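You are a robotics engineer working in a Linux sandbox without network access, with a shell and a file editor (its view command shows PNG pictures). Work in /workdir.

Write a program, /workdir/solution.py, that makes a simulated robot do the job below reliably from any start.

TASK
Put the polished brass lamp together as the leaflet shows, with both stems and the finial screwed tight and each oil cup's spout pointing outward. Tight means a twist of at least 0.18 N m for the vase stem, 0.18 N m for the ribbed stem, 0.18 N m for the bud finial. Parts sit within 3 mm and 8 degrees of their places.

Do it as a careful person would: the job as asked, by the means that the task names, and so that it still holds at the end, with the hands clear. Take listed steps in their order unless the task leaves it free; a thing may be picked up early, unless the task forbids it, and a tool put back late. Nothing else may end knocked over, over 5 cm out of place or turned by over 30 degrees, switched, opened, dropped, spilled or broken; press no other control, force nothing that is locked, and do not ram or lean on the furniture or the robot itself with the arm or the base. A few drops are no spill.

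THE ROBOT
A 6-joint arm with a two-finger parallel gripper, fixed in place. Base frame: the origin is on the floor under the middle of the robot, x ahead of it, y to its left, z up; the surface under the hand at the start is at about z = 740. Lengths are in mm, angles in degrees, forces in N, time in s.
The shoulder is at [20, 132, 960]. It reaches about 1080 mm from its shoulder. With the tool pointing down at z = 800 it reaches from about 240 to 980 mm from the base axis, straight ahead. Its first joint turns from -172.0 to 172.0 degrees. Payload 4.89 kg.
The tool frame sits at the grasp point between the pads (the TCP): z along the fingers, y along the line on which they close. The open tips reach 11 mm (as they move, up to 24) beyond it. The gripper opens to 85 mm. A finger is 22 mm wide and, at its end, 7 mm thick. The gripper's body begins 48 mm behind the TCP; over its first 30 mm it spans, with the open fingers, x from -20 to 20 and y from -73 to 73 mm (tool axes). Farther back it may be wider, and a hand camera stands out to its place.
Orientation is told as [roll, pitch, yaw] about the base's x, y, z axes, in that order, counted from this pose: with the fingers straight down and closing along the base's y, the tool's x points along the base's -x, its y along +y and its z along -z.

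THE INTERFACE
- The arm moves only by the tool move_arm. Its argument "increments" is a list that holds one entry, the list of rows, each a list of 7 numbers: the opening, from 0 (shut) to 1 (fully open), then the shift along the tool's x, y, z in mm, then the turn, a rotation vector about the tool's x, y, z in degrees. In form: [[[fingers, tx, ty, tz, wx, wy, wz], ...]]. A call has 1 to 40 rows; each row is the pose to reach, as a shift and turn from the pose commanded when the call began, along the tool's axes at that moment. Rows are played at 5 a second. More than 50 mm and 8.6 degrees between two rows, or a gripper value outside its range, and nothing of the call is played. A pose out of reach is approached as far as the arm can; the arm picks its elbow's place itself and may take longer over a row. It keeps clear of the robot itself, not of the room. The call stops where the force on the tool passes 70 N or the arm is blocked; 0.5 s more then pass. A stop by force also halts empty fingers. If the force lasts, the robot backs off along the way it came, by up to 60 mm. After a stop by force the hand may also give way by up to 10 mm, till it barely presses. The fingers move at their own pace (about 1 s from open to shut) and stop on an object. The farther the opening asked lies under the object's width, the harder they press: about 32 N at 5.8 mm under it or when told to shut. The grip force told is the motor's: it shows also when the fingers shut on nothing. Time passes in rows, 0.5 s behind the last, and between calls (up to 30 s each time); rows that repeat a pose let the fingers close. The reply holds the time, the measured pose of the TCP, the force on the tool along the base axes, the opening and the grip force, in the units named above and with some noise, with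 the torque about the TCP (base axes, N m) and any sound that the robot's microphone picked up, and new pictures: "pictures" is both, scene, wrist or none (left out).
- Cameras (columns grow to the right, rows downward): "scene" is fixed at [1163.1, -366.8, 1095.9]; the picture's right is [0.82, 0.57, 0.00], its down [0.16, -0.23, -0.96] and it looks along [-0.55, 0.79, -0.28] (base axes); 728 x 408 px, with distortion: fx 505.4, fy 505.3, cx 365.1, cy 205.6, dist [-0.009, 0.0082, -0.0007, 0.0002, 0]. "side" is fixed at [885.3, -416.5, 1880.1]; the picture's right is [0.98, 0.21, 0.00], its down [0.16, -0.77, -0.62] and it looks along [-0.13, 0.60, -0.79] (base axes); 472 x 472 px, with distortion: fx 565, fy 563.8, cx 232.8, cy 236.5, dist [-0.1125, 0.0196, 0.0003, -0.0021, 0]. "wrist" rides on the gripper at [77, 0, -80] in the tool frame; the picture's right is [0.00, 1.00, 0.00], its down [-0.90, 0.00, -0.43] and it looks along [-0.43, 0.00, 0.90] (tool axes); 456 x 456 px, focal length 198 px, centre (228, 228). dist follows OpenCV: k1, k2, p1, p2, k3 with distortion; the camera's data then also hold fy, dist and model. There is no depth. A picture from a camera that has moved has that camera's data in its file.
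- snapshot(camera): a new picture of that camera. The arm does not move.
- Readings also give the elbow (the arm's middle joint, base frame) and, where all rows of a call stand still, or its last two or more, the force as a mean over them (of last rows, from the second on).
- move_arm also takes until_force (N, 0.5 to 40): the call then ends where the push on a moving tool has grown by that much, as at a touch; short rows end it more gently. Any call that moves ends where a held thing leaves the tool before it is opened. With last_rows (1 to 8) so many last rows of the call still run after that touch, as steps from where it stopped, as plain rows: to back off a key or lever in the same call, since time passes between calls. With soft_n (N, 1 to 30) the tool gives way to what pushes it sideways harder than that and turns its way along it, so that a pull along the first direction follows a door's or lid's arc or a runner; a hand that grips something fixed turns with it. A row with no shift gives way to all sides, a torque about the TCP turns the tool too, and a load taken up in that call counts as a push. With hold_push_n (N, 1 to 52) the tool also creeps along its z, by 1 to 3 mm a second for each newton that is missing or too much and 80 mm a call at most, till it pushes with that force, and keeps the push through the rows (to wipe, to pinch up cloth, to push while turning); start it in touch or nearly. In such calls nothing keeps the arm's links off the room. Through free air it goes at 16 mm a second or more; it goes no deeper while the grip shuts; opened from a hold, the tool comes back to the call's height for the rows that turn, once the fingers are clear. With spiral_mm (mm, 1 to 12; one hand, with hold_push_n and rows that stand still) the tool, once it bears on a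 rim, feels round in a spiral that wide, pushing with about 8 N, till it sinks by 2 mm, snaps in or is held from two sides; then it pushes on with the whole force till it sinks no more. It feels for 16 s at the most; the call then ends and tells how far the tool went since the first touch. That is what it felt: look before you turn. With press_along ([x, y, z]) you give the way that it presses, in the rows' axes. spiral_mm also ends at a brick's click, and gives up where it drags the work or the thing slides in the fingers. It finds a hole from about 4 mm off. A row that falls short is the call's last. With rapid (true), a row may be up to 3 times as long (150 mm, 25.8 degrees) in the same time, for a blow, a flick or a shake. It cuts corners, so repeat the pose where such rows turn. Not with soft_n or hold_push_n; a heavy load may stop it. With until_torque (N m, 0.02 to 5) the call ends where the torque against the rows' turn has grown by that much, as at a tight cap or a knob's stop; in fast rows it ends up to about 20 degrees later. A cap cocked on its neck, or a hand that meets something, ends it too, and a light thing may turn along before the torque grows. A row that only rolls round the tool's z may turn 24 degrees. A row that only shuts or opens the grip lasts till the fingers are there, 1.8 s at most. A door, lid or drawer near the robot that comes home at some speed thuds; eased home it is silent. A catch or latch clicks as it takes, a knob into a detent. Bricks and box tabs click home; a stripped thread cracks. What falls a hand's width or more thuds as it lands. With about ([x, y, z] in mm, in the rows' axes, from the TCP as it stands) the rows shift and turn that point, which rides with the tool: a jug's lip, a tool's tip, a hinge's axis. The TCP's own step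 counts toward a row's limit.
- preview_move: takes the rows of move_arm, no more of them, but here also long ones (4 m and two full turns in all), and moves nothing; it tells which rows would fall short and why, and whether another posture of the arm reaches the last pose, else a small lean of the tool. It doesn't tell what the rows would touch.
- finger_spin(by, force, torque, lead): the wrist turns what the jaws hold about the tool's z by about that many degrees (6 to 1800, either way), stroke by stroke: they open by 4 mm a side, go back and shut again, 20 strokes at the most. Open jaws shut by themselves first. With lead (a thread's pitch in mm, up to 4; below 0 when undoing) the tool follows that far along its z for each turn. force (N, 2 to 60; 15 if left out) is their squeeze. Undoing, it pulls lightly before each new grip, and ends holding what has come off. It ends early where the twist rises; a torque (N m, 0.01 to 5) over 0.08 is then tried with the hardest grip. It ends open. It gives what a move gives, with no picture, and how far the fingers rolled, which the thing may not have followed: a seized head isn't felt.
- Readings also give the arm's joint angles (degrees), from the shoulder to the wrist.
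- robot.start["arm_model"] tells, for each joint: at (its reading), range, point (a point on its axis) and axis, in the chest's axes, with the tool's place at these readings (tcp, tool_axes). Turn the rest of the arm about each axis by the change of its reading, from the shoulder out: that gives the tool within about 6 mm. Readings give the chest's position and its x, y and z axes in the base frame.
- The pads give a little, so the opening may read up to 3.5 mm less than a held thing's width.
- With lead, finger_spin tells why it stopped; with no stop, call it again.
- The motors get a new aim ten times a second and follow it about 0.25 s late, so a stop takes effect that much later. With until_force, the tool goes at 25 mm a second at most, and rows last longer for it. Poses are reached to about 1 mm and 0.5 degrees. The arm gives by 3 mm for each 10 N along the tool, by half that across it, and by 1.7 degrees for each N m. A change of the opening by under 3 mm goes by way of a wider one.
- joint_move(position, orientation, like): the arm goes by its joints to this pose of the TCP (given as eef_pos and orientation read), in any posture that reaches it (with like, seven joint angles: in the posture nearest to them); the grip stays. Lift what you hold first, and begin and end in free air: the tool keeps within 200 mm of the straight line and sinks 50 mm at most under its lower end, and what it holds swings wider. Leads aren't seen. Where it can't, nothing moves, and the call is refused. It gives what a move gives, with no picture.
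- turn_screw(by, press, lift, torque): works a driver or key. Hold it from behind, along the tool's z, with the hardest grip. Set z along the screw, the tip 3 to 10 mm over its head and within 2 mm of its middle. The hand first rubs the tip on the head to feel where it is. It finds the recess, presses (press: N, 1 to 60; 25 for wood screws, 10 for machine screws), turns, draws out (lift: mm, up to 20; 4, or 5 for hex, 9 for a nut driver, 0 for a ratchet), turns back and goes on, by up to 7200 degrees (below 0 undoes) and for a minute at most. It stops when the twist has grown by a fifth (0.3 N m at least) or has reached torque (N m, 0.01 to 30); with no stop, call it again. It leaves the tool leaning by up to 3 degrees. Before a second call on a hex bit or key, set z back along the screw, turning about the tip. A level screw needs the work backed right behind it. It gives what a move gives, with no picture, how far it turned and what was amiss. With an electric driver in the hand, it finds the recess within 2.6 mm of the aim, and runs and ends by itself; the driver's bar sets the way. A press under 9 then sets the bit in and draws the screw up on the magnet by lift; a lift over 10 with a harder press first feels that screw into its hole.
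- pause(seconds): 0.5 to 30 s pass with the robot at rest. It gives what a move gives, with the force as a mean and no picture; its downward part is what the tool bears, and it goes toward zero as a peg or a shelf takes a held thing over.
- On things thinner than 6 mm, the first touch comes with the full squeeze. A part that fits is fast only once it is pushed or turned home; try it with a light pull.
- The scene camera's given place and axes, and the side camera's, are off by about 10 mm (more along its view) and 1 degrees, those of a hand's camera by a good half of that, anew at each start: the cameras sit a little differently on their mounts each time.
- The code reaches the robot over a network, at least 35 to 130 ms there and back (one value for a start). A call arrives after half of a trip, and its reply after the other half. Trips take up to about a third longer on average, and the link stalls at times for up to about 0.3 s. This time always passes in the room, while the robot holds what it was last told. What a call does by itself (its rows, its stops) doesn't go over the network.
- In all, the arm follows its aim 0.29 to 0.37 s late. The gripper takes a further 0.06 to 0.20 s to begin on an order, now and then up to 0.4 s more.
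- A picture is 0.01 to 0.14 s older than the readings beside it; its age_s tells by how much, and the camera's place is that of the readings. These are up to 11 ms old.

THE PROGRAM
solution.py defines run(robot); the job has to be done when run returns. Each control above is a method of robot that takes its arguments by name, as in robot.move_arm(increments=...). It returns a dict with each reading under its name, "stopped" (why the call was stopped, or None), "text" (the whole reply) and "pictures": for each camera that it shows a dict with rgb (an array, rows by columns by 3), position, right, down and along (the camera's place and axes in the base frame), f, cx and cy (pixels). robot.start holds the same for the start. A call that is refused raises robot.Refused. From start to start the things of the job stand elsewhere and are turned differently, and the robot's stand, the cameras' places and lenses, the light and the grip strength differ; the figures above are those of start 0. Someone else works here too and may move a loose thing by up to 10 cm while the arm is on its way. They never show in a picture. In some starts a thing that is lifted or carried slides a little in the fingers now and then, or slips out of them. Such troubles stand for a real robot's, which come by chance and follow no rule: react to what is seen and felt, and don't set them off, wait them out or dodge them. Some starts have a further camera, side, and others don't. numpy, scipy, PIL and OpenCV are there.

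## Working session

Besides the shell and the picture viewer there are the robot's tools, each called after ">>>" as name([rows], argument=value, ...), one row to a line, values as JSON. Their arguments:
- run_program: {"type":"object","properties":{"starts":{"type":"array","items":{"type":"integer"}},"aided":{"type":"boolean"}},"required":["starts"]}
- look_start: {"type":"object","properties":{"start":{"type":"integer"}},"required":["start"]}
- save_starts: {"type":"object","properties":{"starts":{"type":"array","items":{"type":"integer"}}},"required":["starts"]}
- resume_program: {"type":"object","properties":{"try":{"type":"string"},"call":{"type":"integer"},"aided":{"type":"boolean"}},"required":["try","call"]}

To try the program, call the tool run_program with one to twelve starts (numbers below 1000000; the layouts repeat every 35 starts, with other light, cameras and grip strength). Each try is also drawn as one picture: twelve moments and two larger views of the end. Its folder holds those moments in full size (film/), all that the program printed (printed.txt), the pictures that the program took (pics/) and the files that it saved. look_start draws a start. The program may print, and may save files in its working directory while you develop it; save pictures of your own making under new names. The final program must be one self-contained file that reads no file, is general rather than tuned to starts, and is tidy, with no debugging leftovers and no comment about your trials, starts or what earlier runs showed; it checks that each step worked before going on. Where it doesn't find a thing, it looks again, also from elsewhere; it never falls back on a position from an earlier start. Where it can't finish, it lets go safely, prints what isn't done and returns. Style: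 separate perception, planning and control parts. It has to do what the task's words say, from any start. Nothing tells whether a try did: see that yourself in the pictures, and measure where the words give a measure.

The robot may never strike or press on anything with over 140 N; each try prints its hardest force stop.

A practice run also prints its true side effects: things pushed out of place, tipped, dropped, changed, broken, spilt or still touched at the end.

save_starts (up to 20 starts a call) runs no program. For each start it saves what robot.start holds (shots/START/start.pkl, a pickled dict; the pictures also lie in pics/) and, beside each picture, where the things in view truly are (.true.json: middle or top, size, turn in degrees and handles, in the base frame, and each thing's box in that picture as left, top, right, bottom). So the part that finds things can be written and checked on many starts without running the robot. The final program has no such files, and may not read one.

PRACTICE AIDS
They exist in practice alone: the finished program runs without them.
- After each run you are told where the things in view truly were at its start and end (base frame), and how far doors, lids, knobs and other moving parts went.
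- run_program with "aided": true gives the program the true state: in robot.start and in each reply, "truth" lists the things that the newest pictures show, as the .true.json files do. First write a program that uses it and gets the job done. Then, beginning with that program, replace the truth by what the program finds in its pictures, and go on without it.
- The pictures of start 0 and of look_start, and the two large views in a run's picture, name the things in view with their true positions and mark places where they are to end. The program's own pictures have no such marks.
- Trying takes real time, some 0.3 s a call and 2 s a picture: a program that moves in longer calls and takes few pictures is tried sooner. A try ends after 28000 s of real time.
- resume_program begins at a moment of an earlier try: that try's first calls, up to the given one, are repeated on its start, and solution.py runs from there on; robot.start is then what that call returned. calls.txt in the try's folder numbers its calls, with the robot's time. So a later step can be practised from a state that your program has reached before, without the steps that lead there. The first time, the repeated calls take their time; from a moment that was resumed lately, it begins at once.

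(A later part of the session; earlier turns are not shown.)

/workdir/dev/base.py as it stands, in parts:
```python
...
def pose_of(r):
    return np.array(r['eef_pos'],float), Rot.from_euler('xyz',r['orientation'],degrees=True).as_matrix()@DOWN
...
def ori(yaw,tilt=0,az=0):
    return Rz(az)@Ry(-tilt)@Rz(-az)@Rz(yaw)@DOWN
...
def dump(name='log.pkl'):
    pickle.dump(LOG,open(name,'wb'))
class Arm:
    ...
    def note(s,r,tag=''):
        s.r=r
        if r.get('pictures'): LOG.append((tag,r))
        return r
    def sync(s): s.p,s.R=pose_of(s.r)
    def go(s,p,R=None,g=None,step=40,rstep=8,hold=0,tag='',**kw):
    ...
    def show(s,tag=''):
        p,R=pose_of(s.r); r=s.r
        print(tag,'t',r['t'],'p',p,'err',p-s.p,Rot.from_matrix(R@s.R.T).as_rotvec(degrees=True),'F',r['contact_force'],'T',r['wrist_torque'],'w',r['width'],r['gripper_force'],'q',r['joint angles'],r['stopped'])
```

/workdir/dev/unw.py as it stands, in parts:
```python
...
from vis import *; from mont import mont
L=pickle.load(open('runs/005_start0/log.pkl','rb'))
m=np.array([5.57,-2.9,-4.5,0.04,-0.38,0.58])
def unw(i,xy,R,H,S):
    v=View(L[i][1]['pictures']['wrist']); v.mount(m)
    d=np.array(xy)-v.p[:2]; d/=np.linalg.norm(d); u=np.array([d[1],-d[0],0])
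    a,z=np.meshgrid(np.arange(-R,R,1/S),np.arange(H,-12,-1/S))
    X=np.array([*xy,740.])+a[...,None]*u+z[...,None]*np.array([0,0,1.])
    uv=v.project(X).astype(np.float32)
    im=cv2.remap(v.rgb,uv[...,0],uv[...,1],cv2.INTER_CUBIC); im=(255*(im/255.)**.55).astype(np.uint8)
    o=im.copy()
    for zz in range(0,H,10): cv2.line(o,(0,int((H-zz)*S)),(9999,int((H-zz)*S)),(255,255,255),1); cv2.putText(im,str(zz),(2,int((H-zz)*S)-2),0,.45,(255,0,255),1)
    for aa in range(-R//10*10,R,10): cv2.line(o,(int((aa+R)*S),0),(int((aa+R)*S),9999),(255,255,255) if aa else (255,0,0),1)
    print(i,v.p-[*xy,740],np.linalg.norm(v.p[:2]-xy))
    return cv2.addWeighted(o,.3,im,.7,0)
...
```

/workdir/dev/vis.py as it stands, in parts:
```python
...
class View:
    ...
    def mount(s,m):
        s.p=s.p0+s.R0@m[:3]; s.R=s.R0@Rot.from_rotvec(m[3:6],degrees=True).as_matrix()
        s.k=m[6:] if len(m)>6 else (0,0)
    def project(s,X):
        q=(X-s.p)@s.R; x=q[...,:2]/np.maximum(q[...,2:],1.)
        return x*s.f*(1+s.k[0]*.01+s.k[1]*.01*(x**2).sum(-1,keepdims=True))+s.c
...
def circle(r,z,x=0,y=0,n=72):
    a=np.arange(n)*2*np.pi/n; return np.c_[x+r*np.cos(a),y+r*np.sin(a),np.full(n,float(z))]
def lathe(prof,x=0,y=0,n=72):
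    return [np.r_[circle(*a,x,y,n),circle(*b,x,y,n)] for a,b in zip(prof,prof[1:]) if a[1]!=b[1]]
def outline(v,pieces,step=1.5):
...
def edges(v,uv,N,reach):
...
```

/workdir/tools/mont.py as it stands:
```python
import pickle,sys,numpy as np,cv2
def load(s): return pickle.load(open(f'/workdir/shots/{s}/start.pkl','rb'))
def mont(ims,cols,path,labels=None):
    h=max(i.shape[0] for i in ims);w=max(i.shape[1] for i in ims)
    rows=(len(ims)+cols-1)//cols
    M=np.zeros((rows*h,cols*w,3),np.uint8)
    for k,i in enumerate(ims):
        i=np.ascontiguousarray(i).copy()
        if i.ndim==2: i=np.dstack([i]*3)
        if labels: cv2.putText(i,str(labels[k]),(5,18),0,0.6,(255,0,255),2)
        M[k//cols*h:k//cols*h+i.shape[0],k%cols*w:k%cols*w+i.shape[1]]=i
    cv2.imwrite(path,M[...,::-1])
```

View /workdir/tmp/a.png

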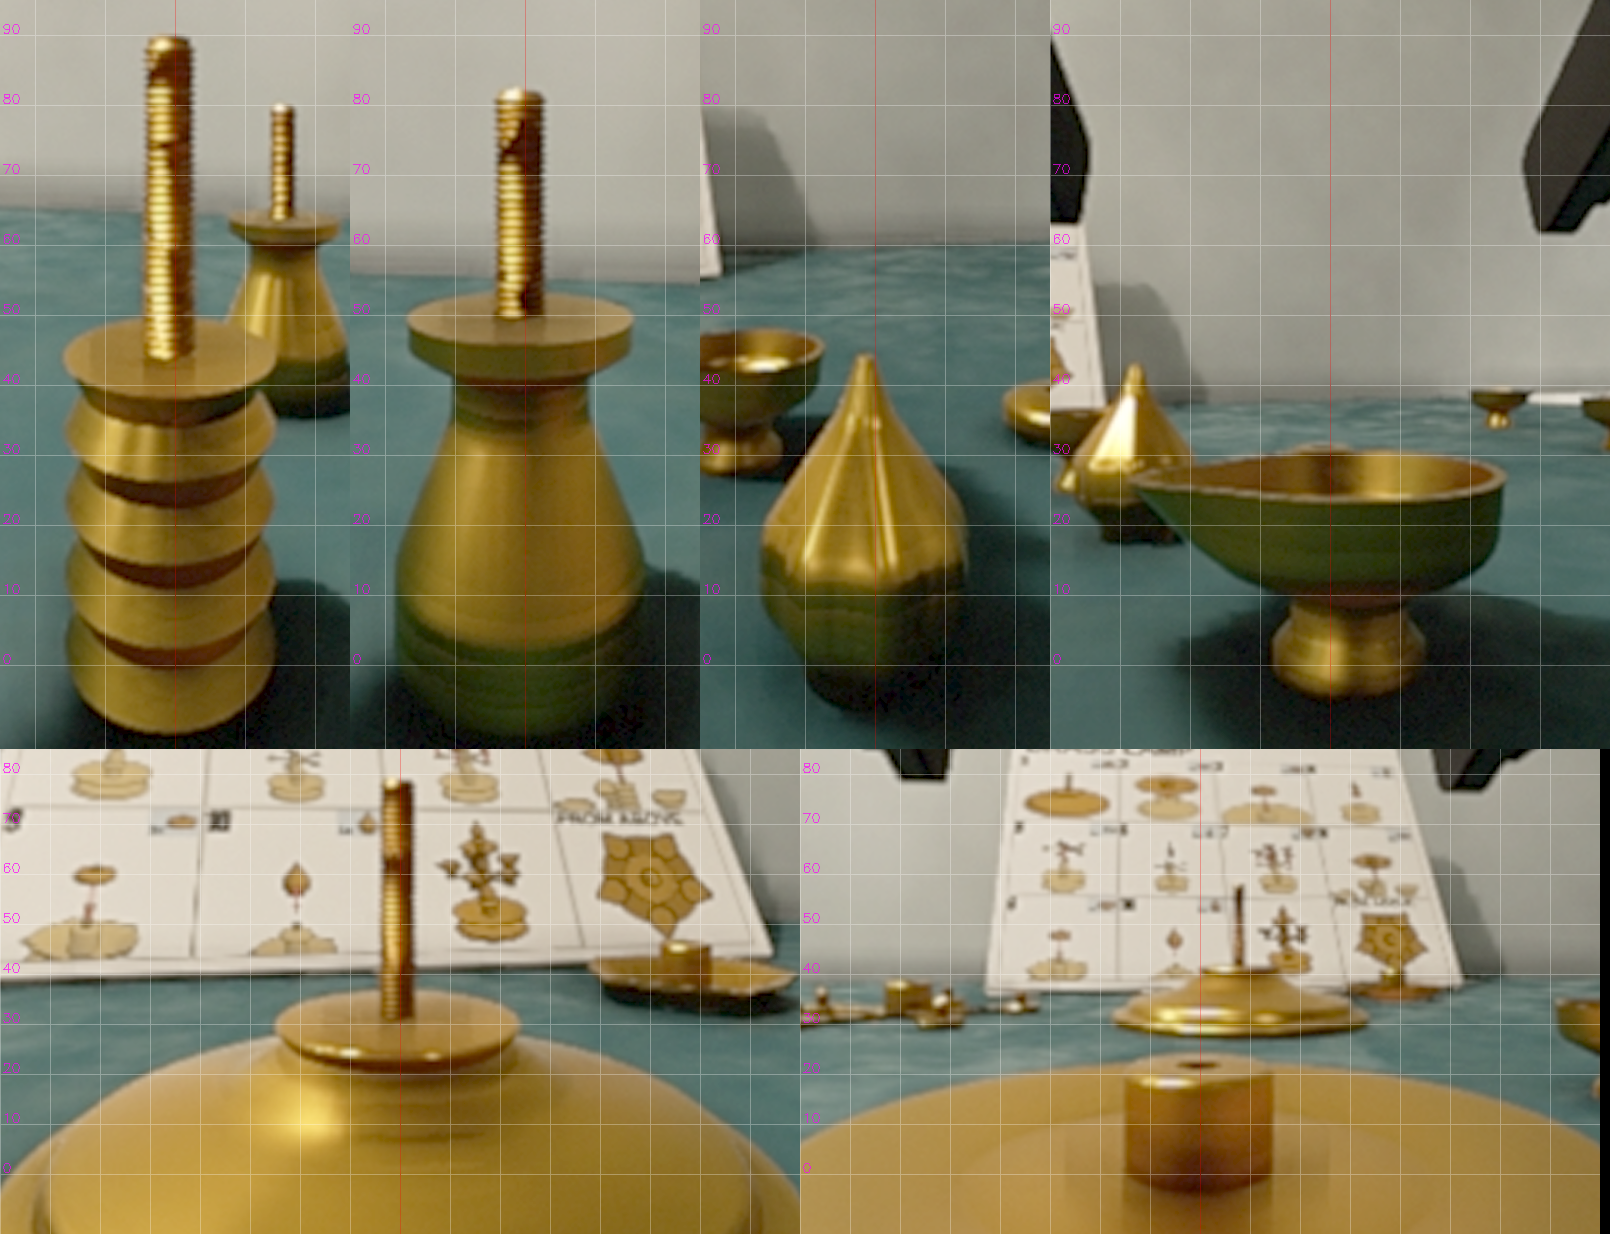

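```bash
cd /workdir; cat > dev/shapefit.py <<'E'
import sys,pickle; sys.path[:0]=['tools','dev']
from vis import *; from mont import mont
np.set_printoptions(precision=2,suppress=True,linewidth=200)
def wedge(r0,half,z0,z1,tip,tw,ztip,ang,rlow,n=7):
    a=np.radians(ang); c,s=np.cos(a),np.sin(a)
    P=[(r0*np.cos(np.radians(half)),sg*r0*np.sin(np.radians(half)),z) for sg in(1,-1) for z in (z1,z1-2)]+[(rlow,0,z0)]
    P+=[(tip-tw+tw*np.cos(t),tw*np.sin(t),z) for t in np.linspace(-1.2,1.2,n) for z in (ztip,ztip-1)]
    P=np.array(P); return P@np.array([[c,s,0],[-s,c,0],[0,0,1]])
def rod(z0,z1,r=3.4): return lathe([(r,z0),(r,z1-.6),(r-.6,z1)],n=36)
def prof(p): return lathe([tuple(a) for a in np.reshape(p,(-1,2))])
def cup(p): return prof(p[:-5])+[wedge(p[-7],p[-5],p[-4],p[-6],p[-3],p[-2],p[-1],0,14)]
def bowl(p): return prof(p[:-7])+lathe([(p[-2],0),(p[-2],24)])+[wedge(p[-9],p[-7],p[-6],p[-8],p[-5],p[-4],p[-3],72*k,30) for k in range(5)]
def ring(p):
    R,pr,z0,z1,hub,w0,w1,za,zb,peg,pz=p; out=lathe([(hub,0),(hub,22)])
    for k in range(5):
        c,s=np.cos(k*np.pi*.4),np.sin(k*np.pi*.4); M=np.array([[c,s,0],[-s,c,0],[0,0,1]])
        out+=[x@M for x in lathe([(pr,z0),(pr,z1)],R,0,36)+lathe([(peg,z1),(peg,pz-.8),(peg-.8,pz)],R,0,24)+[np.array([(x,sg*w,z) for x,w in((8,w0),(R-5,w1)) for sg in(1,-1) for z in(za,zb)])]]
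    return out
M={'foot':(lambda p:prof(p[:-2])+rod(32,p[-1],p[-2]),[71,0,72,2,72,5,70,7,65,8,64,11,50,18,30,24,22,28,24,30,24,32,3.4,79]),
'plate':(lambda p:prof(p[:-2])+lathe([(p[-2],0),(p[-2],p[-1]-1),(p[-2]-1,p[-1])]),[40,0,76,10,76,12,15,22]),
'lbead':(prof,[12,0,19,2,21.5,5,22,7.5,21.5,10,19,13,12,15]),
'sbead':(prof,[9,0,13.5,1.6,15.5,4,16,6,15.5,8,13.5,10.4,9,12]),
'vase':(lambda p:prof(p[:-2])+rod(50,p[-1],p[-2]),[13,0,17,5,18,12,17,18,10,37,9.5,43,16,46,16,50,3.4,82]),
'rib':(lambda p:prof(p[:-2])+rod(45,p[-1],p[-2]),[12,0,15,3,12,8,15,14,12,19,15,24,12,30,15,34,12,40,15,44,3.4,90]),
'fin':(prof,[9,0,9,3,13,9,14.3,15,13,21,8,29,3,37,1.2,43]),
'cup':(cup,[11,0,11,3,8,7,8,11,15,14,21,20,22,24,22,28,38,15,31,3,28]),
'ring':(ring,[68,10,0,4,13,5,3.5,0,4,3,12]),
'bowl':(bowl,[22,0,32,5,38,12,38,14,10,6,42,2,14,11,0])}
def place(pcs,q):
    c,s=np.cos(np.radians(q[2])),np.sin(np.radians(q[2])); R=np.array([[c,s,0],[-s,c,0],[0,0,1]])
    return [x@R+[q[0],q[1],740] for x in pcs]
def draw(v,pcs,S=4,pad=12):
    K,I,J,W,P,N,uv=outline(v,pcs); 
    if len(uv)==0: return np.zeros((10,10,3),np.uint8)
    lo=np.maximum(uv.min(0)-pad,0).astype(int); hi=(uv.max(0)+pad).astype(int); c=v.rgb[lo[1]:hi[1],lo[0]:hi[0]]; S=300/max(c.shape)
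    im=cv2.resize((255*(c/255.)**.6).astype(np.uint8),None,fx=S,fy=S,interpolation=cv2.INTER_CUBIC)
    for p in uv: cv2.circle(im,tuple(np.round((p-lo+.5)*S-.5).astype(int)),1 if S>3 else 0,(255,0,255),-1)
    return im
def fit(V,objs,m,reaches=(6,4,3,2,2,2),fixm=False,finger=lambda uv:(uv[:,1]>268)&(np.abs(uv[:,0]-218)>62)):
    kinds=sorted({o[0] for o in objs}); x=list(m); sig=[1e-3 if fixm else 10]*6+[1e-3]*2; ik={}; io=[]
    for k in kinds:
        p=M[k][1]; ik[k]=np.arange(len(x),len(x)+len(p)); x+=list(p); sig+=[1e-3 if a==0 else .7 for a in p]
        if k in('cup','bowl'): sig[-5 if k=='cup' else -7]=4
    for o in objs: io.append(np.arange(len(x),len(x)+3)); x+=list(o[1]); sig+=[10,10,20]
    x=np.array(x,float); x0=x.copy(); sig=np.array(sig)
    for reach in reaches:
        H=np.diag(1/sig**2); g=(x-x0)/sig**2; rep=[]
        for o,jo in zip(objs,io):
            k=o[0]; f=lambda x: np.concatenate(place(M[k][0](x[ik[k]]),x[jo])); pcs=place(M[k][0](x[ik[k]]),x[jo]); off=np.cumsum([0]+[len(a) for a in pcs])
            cols=np.r_[np.arange(8),ik[k],jo]; X0=f(x); XS=[]
            for c in cols:
                y=x.copy(); y[c]+=.01; Y=f(y) if c>=8 and sig[c]>.01 else X0; XS.append((y,Y))
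            for i in o[2]:
                v=V[i]; v.mount(x[:8]); K,I,J,W,P,N,uv=outline(v,pcs); d,ok=edges(v,uv,N,reach); ok&=~finger(uv)
                A=[]
                for y,X in XS:
                    v.mount(y[:8]); A.append(((v.project(X[off[K]+I]*(1-W)+X[off[K]+J]*W)-uv)*N).sum(1)/.01)
                A=np.array(A).T[ok]; d=d[ok]; w=1/(1+(d/max(.4,reach/3))**2)
                H[np.ix_(cols,cols)]+=A.T@(A*w[:,None]); g[cols]-=A.T@(w*d); rep.append((k,i,len(d),round(float(np.median(np.abs(d))),2)))
        x-=np.linalg.solve(H,g)
    print('mount',x[:8]); print(rep); ims=[];lab=[]
    for k in kinds: print(k,np.round(x[ik[k]],1).tolist())
    for o,jo in zip(objs,io):
        print(o[0],x[jo])
        for i in o[2]: V[i].mount(x[:8]); ims.append(draw(V[i],place(M[o[0]][0](x[ik[o[0]]]),x[jo]))); lab.append(i)
    return x,ims,lab
if __name__=='__main__':
    L=pickle.load(open('runs/005_start0/log.pkl','rb'))
    V={i:View(L[i][1]['pictures']['wrist']) for i in range(len(L))}
    objs=[('foot',[693.5,515.5,0],[2,3,4,5,6]),('plate',[485.2,378.6,0],[7,9,10,11]),('lbead',[357.3,484,0],[12,13,14,15,16]),('sbead',[775.3,230.5,0],[27,28,30,31,32]),
    ('vase',[516,791,0],[17,20,21,25]),('rib',[442,733,0],[17,18,19,20]),('fin',[677,252,0],[26,27,30,33,34,35]),('cup',[731.9,307,115],[26,27,28,29,30,34]),('cup',[624,184,118],[33,36,37,38]),('cup',[616.5,316.2,-70],[26,33,34]),
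    ('ring',[588,685,40],[22,23,24,25,20]),('bowl',[893,506,41],[0,3])]
    x,ims,lab=fit(V,objs[:7],[5.57,-2.9,-4.5,0.04,-0.38,0.58,0,0])
    ims2=[draw(V[i].mount(x[:8]) or V[i],place(M[o[0]][0](np.array(M[o[0]][1],float)),o[1]),pad=25) for o in objs[7:] for i in o[2][:2]]
    mont(ims[::2]+ims2,7,'tmp/a.png')
E
time python3 dev/shapefit.py
```

```text
mount [ 4.77 -2.79 -4.76 -0.05 -0.15  0.6  -0.   -0.  ]
[('foot', 2, 1002, 0.19), ('foot', 3, 1024, 0.14), ('foot', 4, 960, 0.13), ('foot', 5, 1538, 0.13), ('foot', 6, 651, 0.35), ('plate', 7, 686, 0.12), ('plate', 9, 670, 0.17), ('plate', 10, 804, 0.15), ('plate', 11, 580, 0.13), ('lbead', 12, 281, 0.38), ('lbead', 13, 285, 0.51), ('lbead', 14, 291, 0.37), ('lbead', 15, 440, 0.2), ('lbead', 16, 315, 0.57), ('sbead', 27, 357, 0.33), ('sbead', 28, 253, 0.44), ('sbead', 30, 239, 0.31), ('sbead', 31, 343, 0.53), ('sbead', 32, 269, 0.3), ('vase', 17, 200, 0.31), ('vase', 20, 212, 0.29), ('vase', 21, 424, 0.18), ('vase', 25, 242, 0.28), ('rib', 17, 192, 0.28), ('rib', 18, 94, 0.23), ('rib', 19, 501, 0.17), ('rib', 20, 193, 0.22), ('fin', 26, 229, 0.77), ('fin', 27, 168, 0.61), ('fin', 30, 283, 0.86), ('fin', 33, 166, 0.48), ('fin', 34, 165, 0.48), ('fin', 35, 172, 0.47)]
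fin [8.9, 0.0, 8.9, 3.1, 12.8, 9.5, 14.7, 16.7, 13.6, 21.0, 8.8, 29.3, 3.5, 37.1, 1.2, 43.9]
foot [72.1, 0.0, 72.0, 4.9, 71.9, 5.1, 71.6, 5.8, 65.0, 8.0, 63.6, 11.9, 50.0, 17.8, 30.0, 24.0, 22.0, 28.0, 24.1, 30.0, 23.8, 32.0, 3.3, 78.8]
lbead [11.6, 0.0, 18.2, 3.4, 21.8, 5.3, 22.0, 7.6, 21.8, 9.9, 19.6, 13.0, 12.0, 15.0]
plate [40.0, 0.0, 75.2, 9.2, 75.1, 9.2, 15.1, 22.0]
rib [10.1, 0.0, 14.9, 4.9, 12.0, 8.0, 14.9, 14.8, 11.9, 19.0, 14.7, 24.8, 12.0, 30.3, 14.7, 34.9, 11.9, 40.2, 15.3, 44.9, 3.3, 89.8]
sbead [9.0, 0.0, 12.9, 1.3, 14.6, 4.8, 15.8, 7.3, 15.7, 8.5, 14.8, 9.6, 9.0, 12.0]
vase [11.3, 0.0, 17.7, 5.9, 17.7, 12.0, 17.5, 16.7, 9.7, 36.1, 9.9, 42.3, 15.5, 46.1, 16.0, 50.3, 3.4, 82.1]
foot [693.42 515.48   0.02]
plate [485.14 378.54   0.7 ]
lbead [357.36 484.29  -0.94]
sbead [775.61 230.51   1.9 ]
vase [516.09 791.7    5.38]
rib [441.9  733.49  -2.72]
fin [676.81 253.18  -2.03]
real	0m5.051s
user	0m4.187s
sys	0m1.676s
```

View /workdir/tmp/a.png

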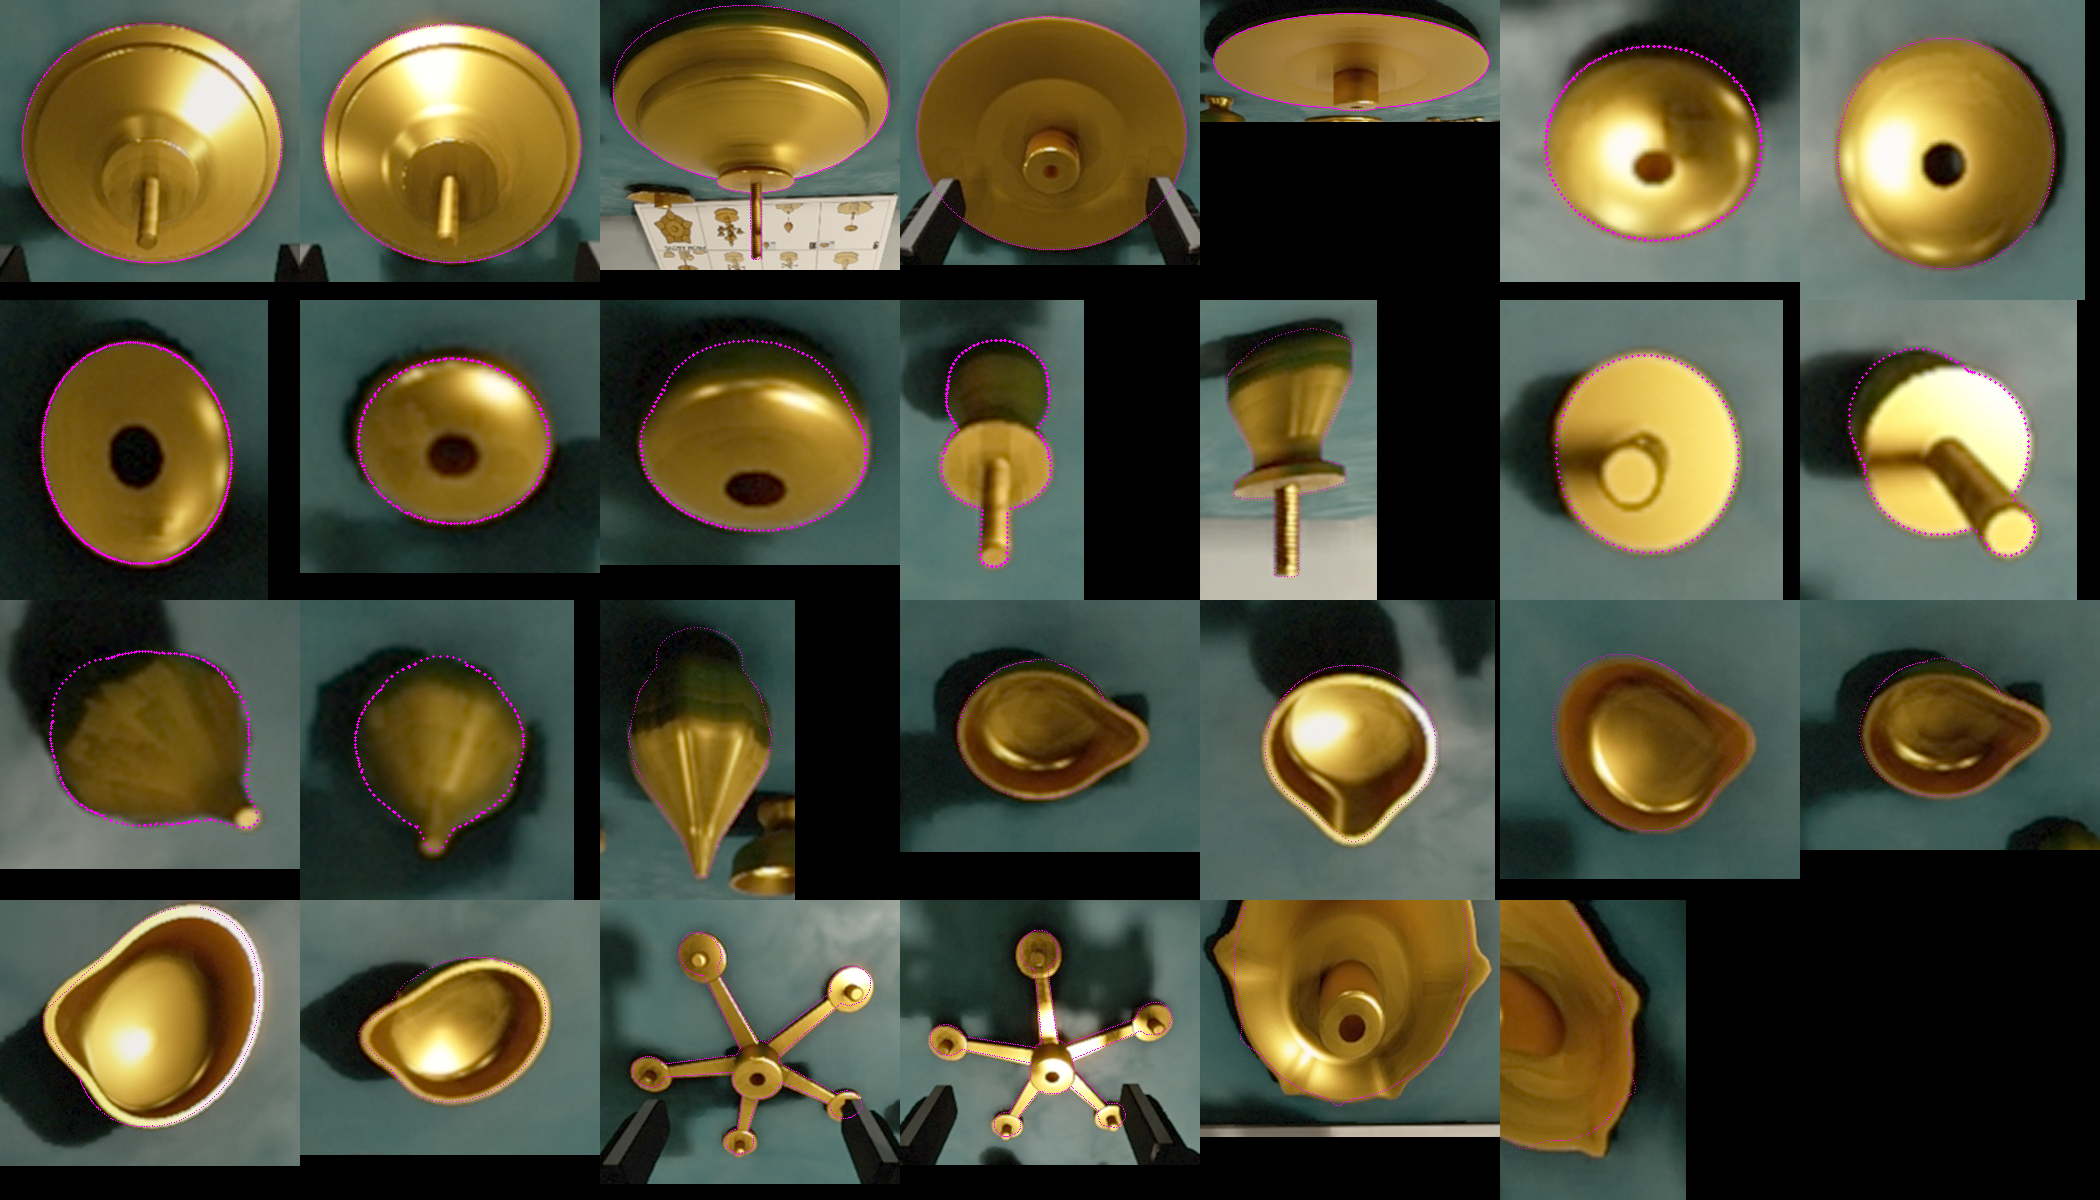

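```bash
cd /workdir; cat > dev/fit2.py <<'E'
from shapefit import *
L=pickle.load(open('runs/005_start0/log.pkl','rb'))
V={i:View(L[i][1]['pictures']['wrist']) for i in range(len(L))}
objs=[('cup',[731.9,307,115],[26,27,28,29,30,34]),('cup',[624,184,118],[33,36,37,38]),('cup',[616.5,316.2,-70],[26,33,34]),
    ('ring',[588,685,40],[22,23,24,25,20]),('bowl',[893,506,5],[0,3])]
x,ims,lab=fit(V,objs,[4.77,-2.79,-4.76,-0.05,-0.15,0.6,0,0],fixm=True)
mont(ims,7,'tmp/a.png',lab)
E
python3 dev/fit2.py
cat > dev/ex3.py <<'E'
def ext(w): return 11+np.sqrt(57.15**2-(w/2-4.93)**2)-43.05
def truth(a,*names):
    r=a.robot.snapshot(camera='scene')
    for t in r['truth']:
        if t['name'] in names: print('   ',{k:v for k,v in t.items() if k not in('box',)})
def settle(a,p,R,n=4,tol=.2,v=False):
    for k in range(n):
        pm,Rm=pose_of(a.r); e=np.array(p)-pm; er=Rot.from_matrix(R@Rm.T)
        if v: print('  settle',e,er.as_rotvec(degrees=True))
        if np.abs(e).max()<tol and er.magnitude()<np.radians(.2): break
        a.go(a.p+e,er.as_matrix()@a.R,hold=1)
def pick(a,xy,w,tip,R):
    a.go([*a.p[:2],930]); a.go([*xy,930],R,g=(w+14)/85)
    z=740+tip+ext(w)
    a.go([*xy,z+30],R,hold=1); settle(a,[*xy,z+30],R,v=True)
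    a.go(a.p-[0,0,30],hold=1,step=10); settle(a,[*xy,z],R,v=True); a.show('down')
    a.go(a.p,g=0,hold=2,pictures='wrist',tag='grip'); a.show('grip')
    pm,Rm=pose_of(a.r)
    a.go(a.p+[0,0,60],hold=4,step=15,pictures='wrist',tag='lift'); a.show('lift'); print(a.r['mean force'])
    return Rm.T@(np.array([*xy,740])-pm)
def insert(a,off,xy,top,seat,R,dx=0):
    p=np.array([*xy,740+top+4])-R@off+[dx,0,0]
    a.go([*a.p[:2],p[2]+40]); a.go(p+[0,0,40],R); a.go(p,R,step=10,hold=1); settle(a,p,R,v=True)
    a.go(a.p,hold=3,pictures='wrist',tag='over'); a.show('over')
    a.go(a.p-[0,0,top+4-seat+3],step=1.5,until_force=4); a.show('ins'); print(a.r['text'])
    print('bottom at',(pose_of(a.r)[0]+R@off)-[*xy,740])
def run(robot):
    a=Arm(robot)
    try: print(open('/workdir/tools/mont.py').read()[:30])
    except Exception as e: print(e)
    R=ori(40)
    for w in (85,44,10):
        a.go([500,540,800],R,g=w/85,hold=3); a.go([500,540,740+ext(w)+5],R,hold=1); a.go(a.p-[0,0,12],step=.5,until_force=3); a.show('table'); a.robot.pause(seconds=1); print(w,ext(w),a.r['eef_pos'][2]-740)
        a.go(a.p+[0,0,40])
    F=(693.42,515.48)
    off=pick(a,(485.14,378.54),30,7,R); print('off',off)
    insert(a,off,F,79,32,R)
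    truth(a,'drip plate','lamp foot')
    a.go(a.p,g=44/85,hold=2); a.go(a.p+[0,0,60],pictures='both',hold=1); truth(a,'drip plate','lamp foot')
    off=pick(a,(357.36,484.29),43,2,R); print('off',off)
    insert(a,off,F,79,54,R)
    a.go(a.p,g=56/85,hold=2); a.go(a.p+[0,0,60],pictures='both',hold=1); truth(a,'large bead','lamp foot')
    off=pick(a,(516.09,791.7),36,14,R); print('off',off)
    insert(a,off,F,79,69,R)
    truth(a,'vase stem','lamp foot')
    for k in range(5):
        r=a.note(robot.finger_spin(by=900,force=20,torque=.25,lead=1.25)); print(r['text']); a.sync()
        truth(a,'vase stem','lamp foot')
    dump()
E
cat dev/base.py dev/ex3.py > solution.py
```

```text
mount [ 4.77 -2.79 -4.76 -0.05 -0.15  0.6   0.    0.  ]
[('cup', 26, 212, 0.69), ('cup', 27, 185, 0.27), ('cup', 28, 208, 0.34), ('cup', 29, 140, 0.23), ('cup', 30, 177, 0.38), ('cup', 34, 158, 0.25), ('cup', 33, 198, 0.36), ('cup', 36, 197, 0.59), ('cup', 37, 208, 0.33), ('cup', 38, 227, 0.69), ('cup', 26, 254, 0.17), ('cup', 33, 205, 0.54), ('cup', 34, 143, 0.26), ('ring', 22, 620, 0.41), ('ring', 23, 538, 0.61), ('ring', 24, 589, 0.54), ('ring', 25, 677, 0.55), ('ring', 20, 528, 0.6), ('bowl', 0, 354, 0.18), ('bowl', 3, 194, 0.2)]
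bowl [22.0, 0.0, 32.0, 5.0, 40.1, 12.2, 39.9, 13.3, 10.9, 6.0, 44.8, 2.7, 13.2, 11.0, 0.0]
cup [9.8, 0.0, 11.2, 2.8, 8.4, 6.8, 8.3, 11.0, 15.3, 14.2, 18.7, 16.3, 22.0, 26.1, 22.3, 28.0, 38.5, 14.1, 31.3, 7.2, 28.2]
ring [66.3, 11.4, 0.0, 6.2, 13.5, 5.1, 2.1, 0.0, 6.1, 3.7, 14.9]
cup [731.69 307.72 114.97]
cup [624.16 185.18 118.24]
cup [616.28 316.78 -70.46]
ring [588.08 685.59  39.95]
bowl [893.04 507.06   5.51]
```

>>> run_program(starts=[0], aided=true)

```text
start 0: the program ran to its end; ended at 282 s after 102 calls; force stops 0; side effects: none; picture: runs/006_start0/film.png
truly, at the start (base frame, mm): lamp foot middle [693.0, 515.0, 779.0], turned -37.0 degrees; drip plate middle [486.0, 378.0, 751.0], turned -39.0 degrees; large bead middle [357.0, 483.0, 747.0], turned 135.0 degrees; five-armed ring middle [593.0, 689.0, 751.0], turned 130.0 degrees; oil cup middle [730.0, 311.0, 754.0], turned -155.0 degrees; oil cup middle [1020.0, 155.0, 754.0], turned -33.0 degrees; oil cup middle [894.0, 91.0, 754.0], turned -30.0 degrees; oil cup middle [622.0, 188.0, 754.0], turned -152.0 degrees; oil cup middle [618.0, 312.0, 754.0], turned 20.0 degrees; lipped bowl middle [893.0, 506.0, 752.0], turned -49.0 degrees; small bead middle [775.0, 230.0, 746.0], turned 118.0 degrees; vase stem middle [516.0, 791.0, 781.0], turned 56.0 degrees; ribbed stem middle [442.0, 733.0, 785.0], turned 121.0 degrees; bud finial middle [677.0, 252.0, 761.0], turned -149.0 degrees
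truly, at the end (base frame, mm): lamp foot middle [693.0, 515.0, 779.0], turned -37.0 degrees; drip plate middle [693.0, 514.0, 783.0], turned -40.0 degrees; large bead middle [693.0, 514.0, 801.0], turned 135.0 degrees; five-armed ring middle [593.0, 689.0, 751.0], turned 130.0 degrees; oil cup middle [730.0, 311.0, 754.0], turned -155.0 degrees; oil cup middle [1020.0, 155.0, 754.0], turned -33.0 degrees; oil cup middle [894.0, 91.0, 754.0], turned -30.0 degrees; oil cup middle [622.0, 188.0, 754.0], turned -152.0 degrees; oil cup middle [618.0, 312.0, 754.0], turned 20.0 degrees; lipped bowl middle [893.0, 506.0, 752.0], turned -49.0 degrees; small bead middle [775.0, 230.0, 746.0], turned 118.0 degrees; vase stem middle [693.0, 515.0, 850.0], turned 40.0 degrees; ribbed stem middle [442.0, 733.0, 785.0], turned 121.0 degrees; bud finial middle [677.0, 252.0, 761.0], turned -149.0 degrees; leaflet middle [923.0, 702.0, 873.0], turned -45.0 degrees
144.0, 144.0, 79.0], 'yaw': -37.0, 'tilt': 0, 'foot_top_z': [740.0, 819.0]}
    {'name': 'vase stem', 'centre': [693.0, 515.0, 850.0], 'size': [36.0, 36.0, 82.0], 'yaw': 45.0, 'tilt': 0, 'foot_top_z': [809.0, 891.0]}
t: 256.9
eef_pos: [693.4, 514.9, 854.3]
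orientation: [0.4, -1.0, 27.1]
contact_force: [0.3, 0.0, 0.3]
mean force: [-0.13, -0.18, 0.02]
wrist_torque: [-0.02, 0.01, 0.02]
width: 46.0
gripper_force: 0.1
joint angles: [29.5, 51.2, 0.0, 58.4, 110.6, 89.6, 2.4]
elbow: [347.1, 168.3, 1227.1]
chest position: [-0.2, 0.1, 959.8]
chest axes: [[1.0, 0.0, 0.0], [0.0, 1.0, 0.0], [0.0, 0.0, 1.0]]
fingers rolled: 0.0
strokes: 2
stopped: the twist at the wrist rose to the torque asked for
    {'name': 'lamp foot', 'centre': [693.0, 515.0, 779.0], 'size': [144.0, 144.0, 79.0], 'yaw': -37.0, 'tilt': 0, 'foot_top_z': [740.0, 819.0]}
    {'name': 'vase stem', 'centre': [693.0, 515.0, 850.0], 'size': [36.0, 36.0, 82.0], 'yaw': 41.0, 'tilt': 0, 'foot_top_z': [809.0, 891.0]}
t: 269.5
eef_pos: [693.5, 514.9, 854.5]
orientation: [0.4, -1.0, 26.7]
contact_force: [-0.2, 0.0, 0.1]
mean force: [0.16, -0.27, 0.1]
wrist_torque: [0.04, 0.0, -0.02]
width: 46.0
gripper_force: 0.1
joint angles: [29.5, 51.2, 0.0, 58.4, 110.6, 89.6, 2.8]
elbow: [347.1, 168.3, 1227.1]
chest position: [-0.2, 0.1, 959.8]
chest axes: [[1.0, 0.0, 0.0], [0.0, 1.0, 0.0], [0.0, 0.0, 1.0]]
fingers rolled: 0.0
strokes: 2
stopped: the twist at the wrist rose to the torque asked for
    {'name': 'lamp foot', 'centre': [693.0, 515.0, 779.0], 'size': [144.0, 144.0, 79.0], 'yaw': -37.0, 'tilt': 0, 'foot_top_z': [740.0, 819.0]}
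    {'name': 'vase stem', 'centre': [693.0, 515.0, 850.0], 'size': [36.0, 36.0, 82.0], 'yaw': 41.0, 'tilt': 0, 'foot_top_z': [809.0, 891.0]}
t: 282.3
eef_pos: [693.6, 515.0, 854.6]
orientation: [0.4, -1.0, 25.8]
contact_force: [-0.5, 0.8, -0.2]
mean force: [0.13, 0.06, 0.07]
wrist_torque: [-0.04, 0.0, 0.02]
width: 46.0
gripper_force: 0.0
joint angles: [29.6, 51.2, 0.0, 58.3, 110.6, 89.7, 3.7]
elbow: [343.2, 169.9, 1225.2]
chest position: [-0.2, 0.1, 959.8]
chest axes: [[1.0, 0.0, 0.0], [0.0, 1.0, 0.0], [0.0, 0.0, 1.0]]
fingers rolled: 0.0
strokes: 2
stopped: the twist at the wrist rose to the torque asked for
    {'name': 'lamp foot', 'centre': [693.0, 515.0, 779.0], 'size': [144.0, 144.0, 79.0], 'yaw': -37.0, 'tilt': 0, 'foot_top_z': [740.0, 819.0]}
    {'name': 'vase stem', 'centre': [693.0, 515.0, 850.0], 'size': [36.0, 36.0, 82.0], 'yaw': 40.0, 'tilt': 0, 'foot_top_z': [809.0, 891.0]}
```

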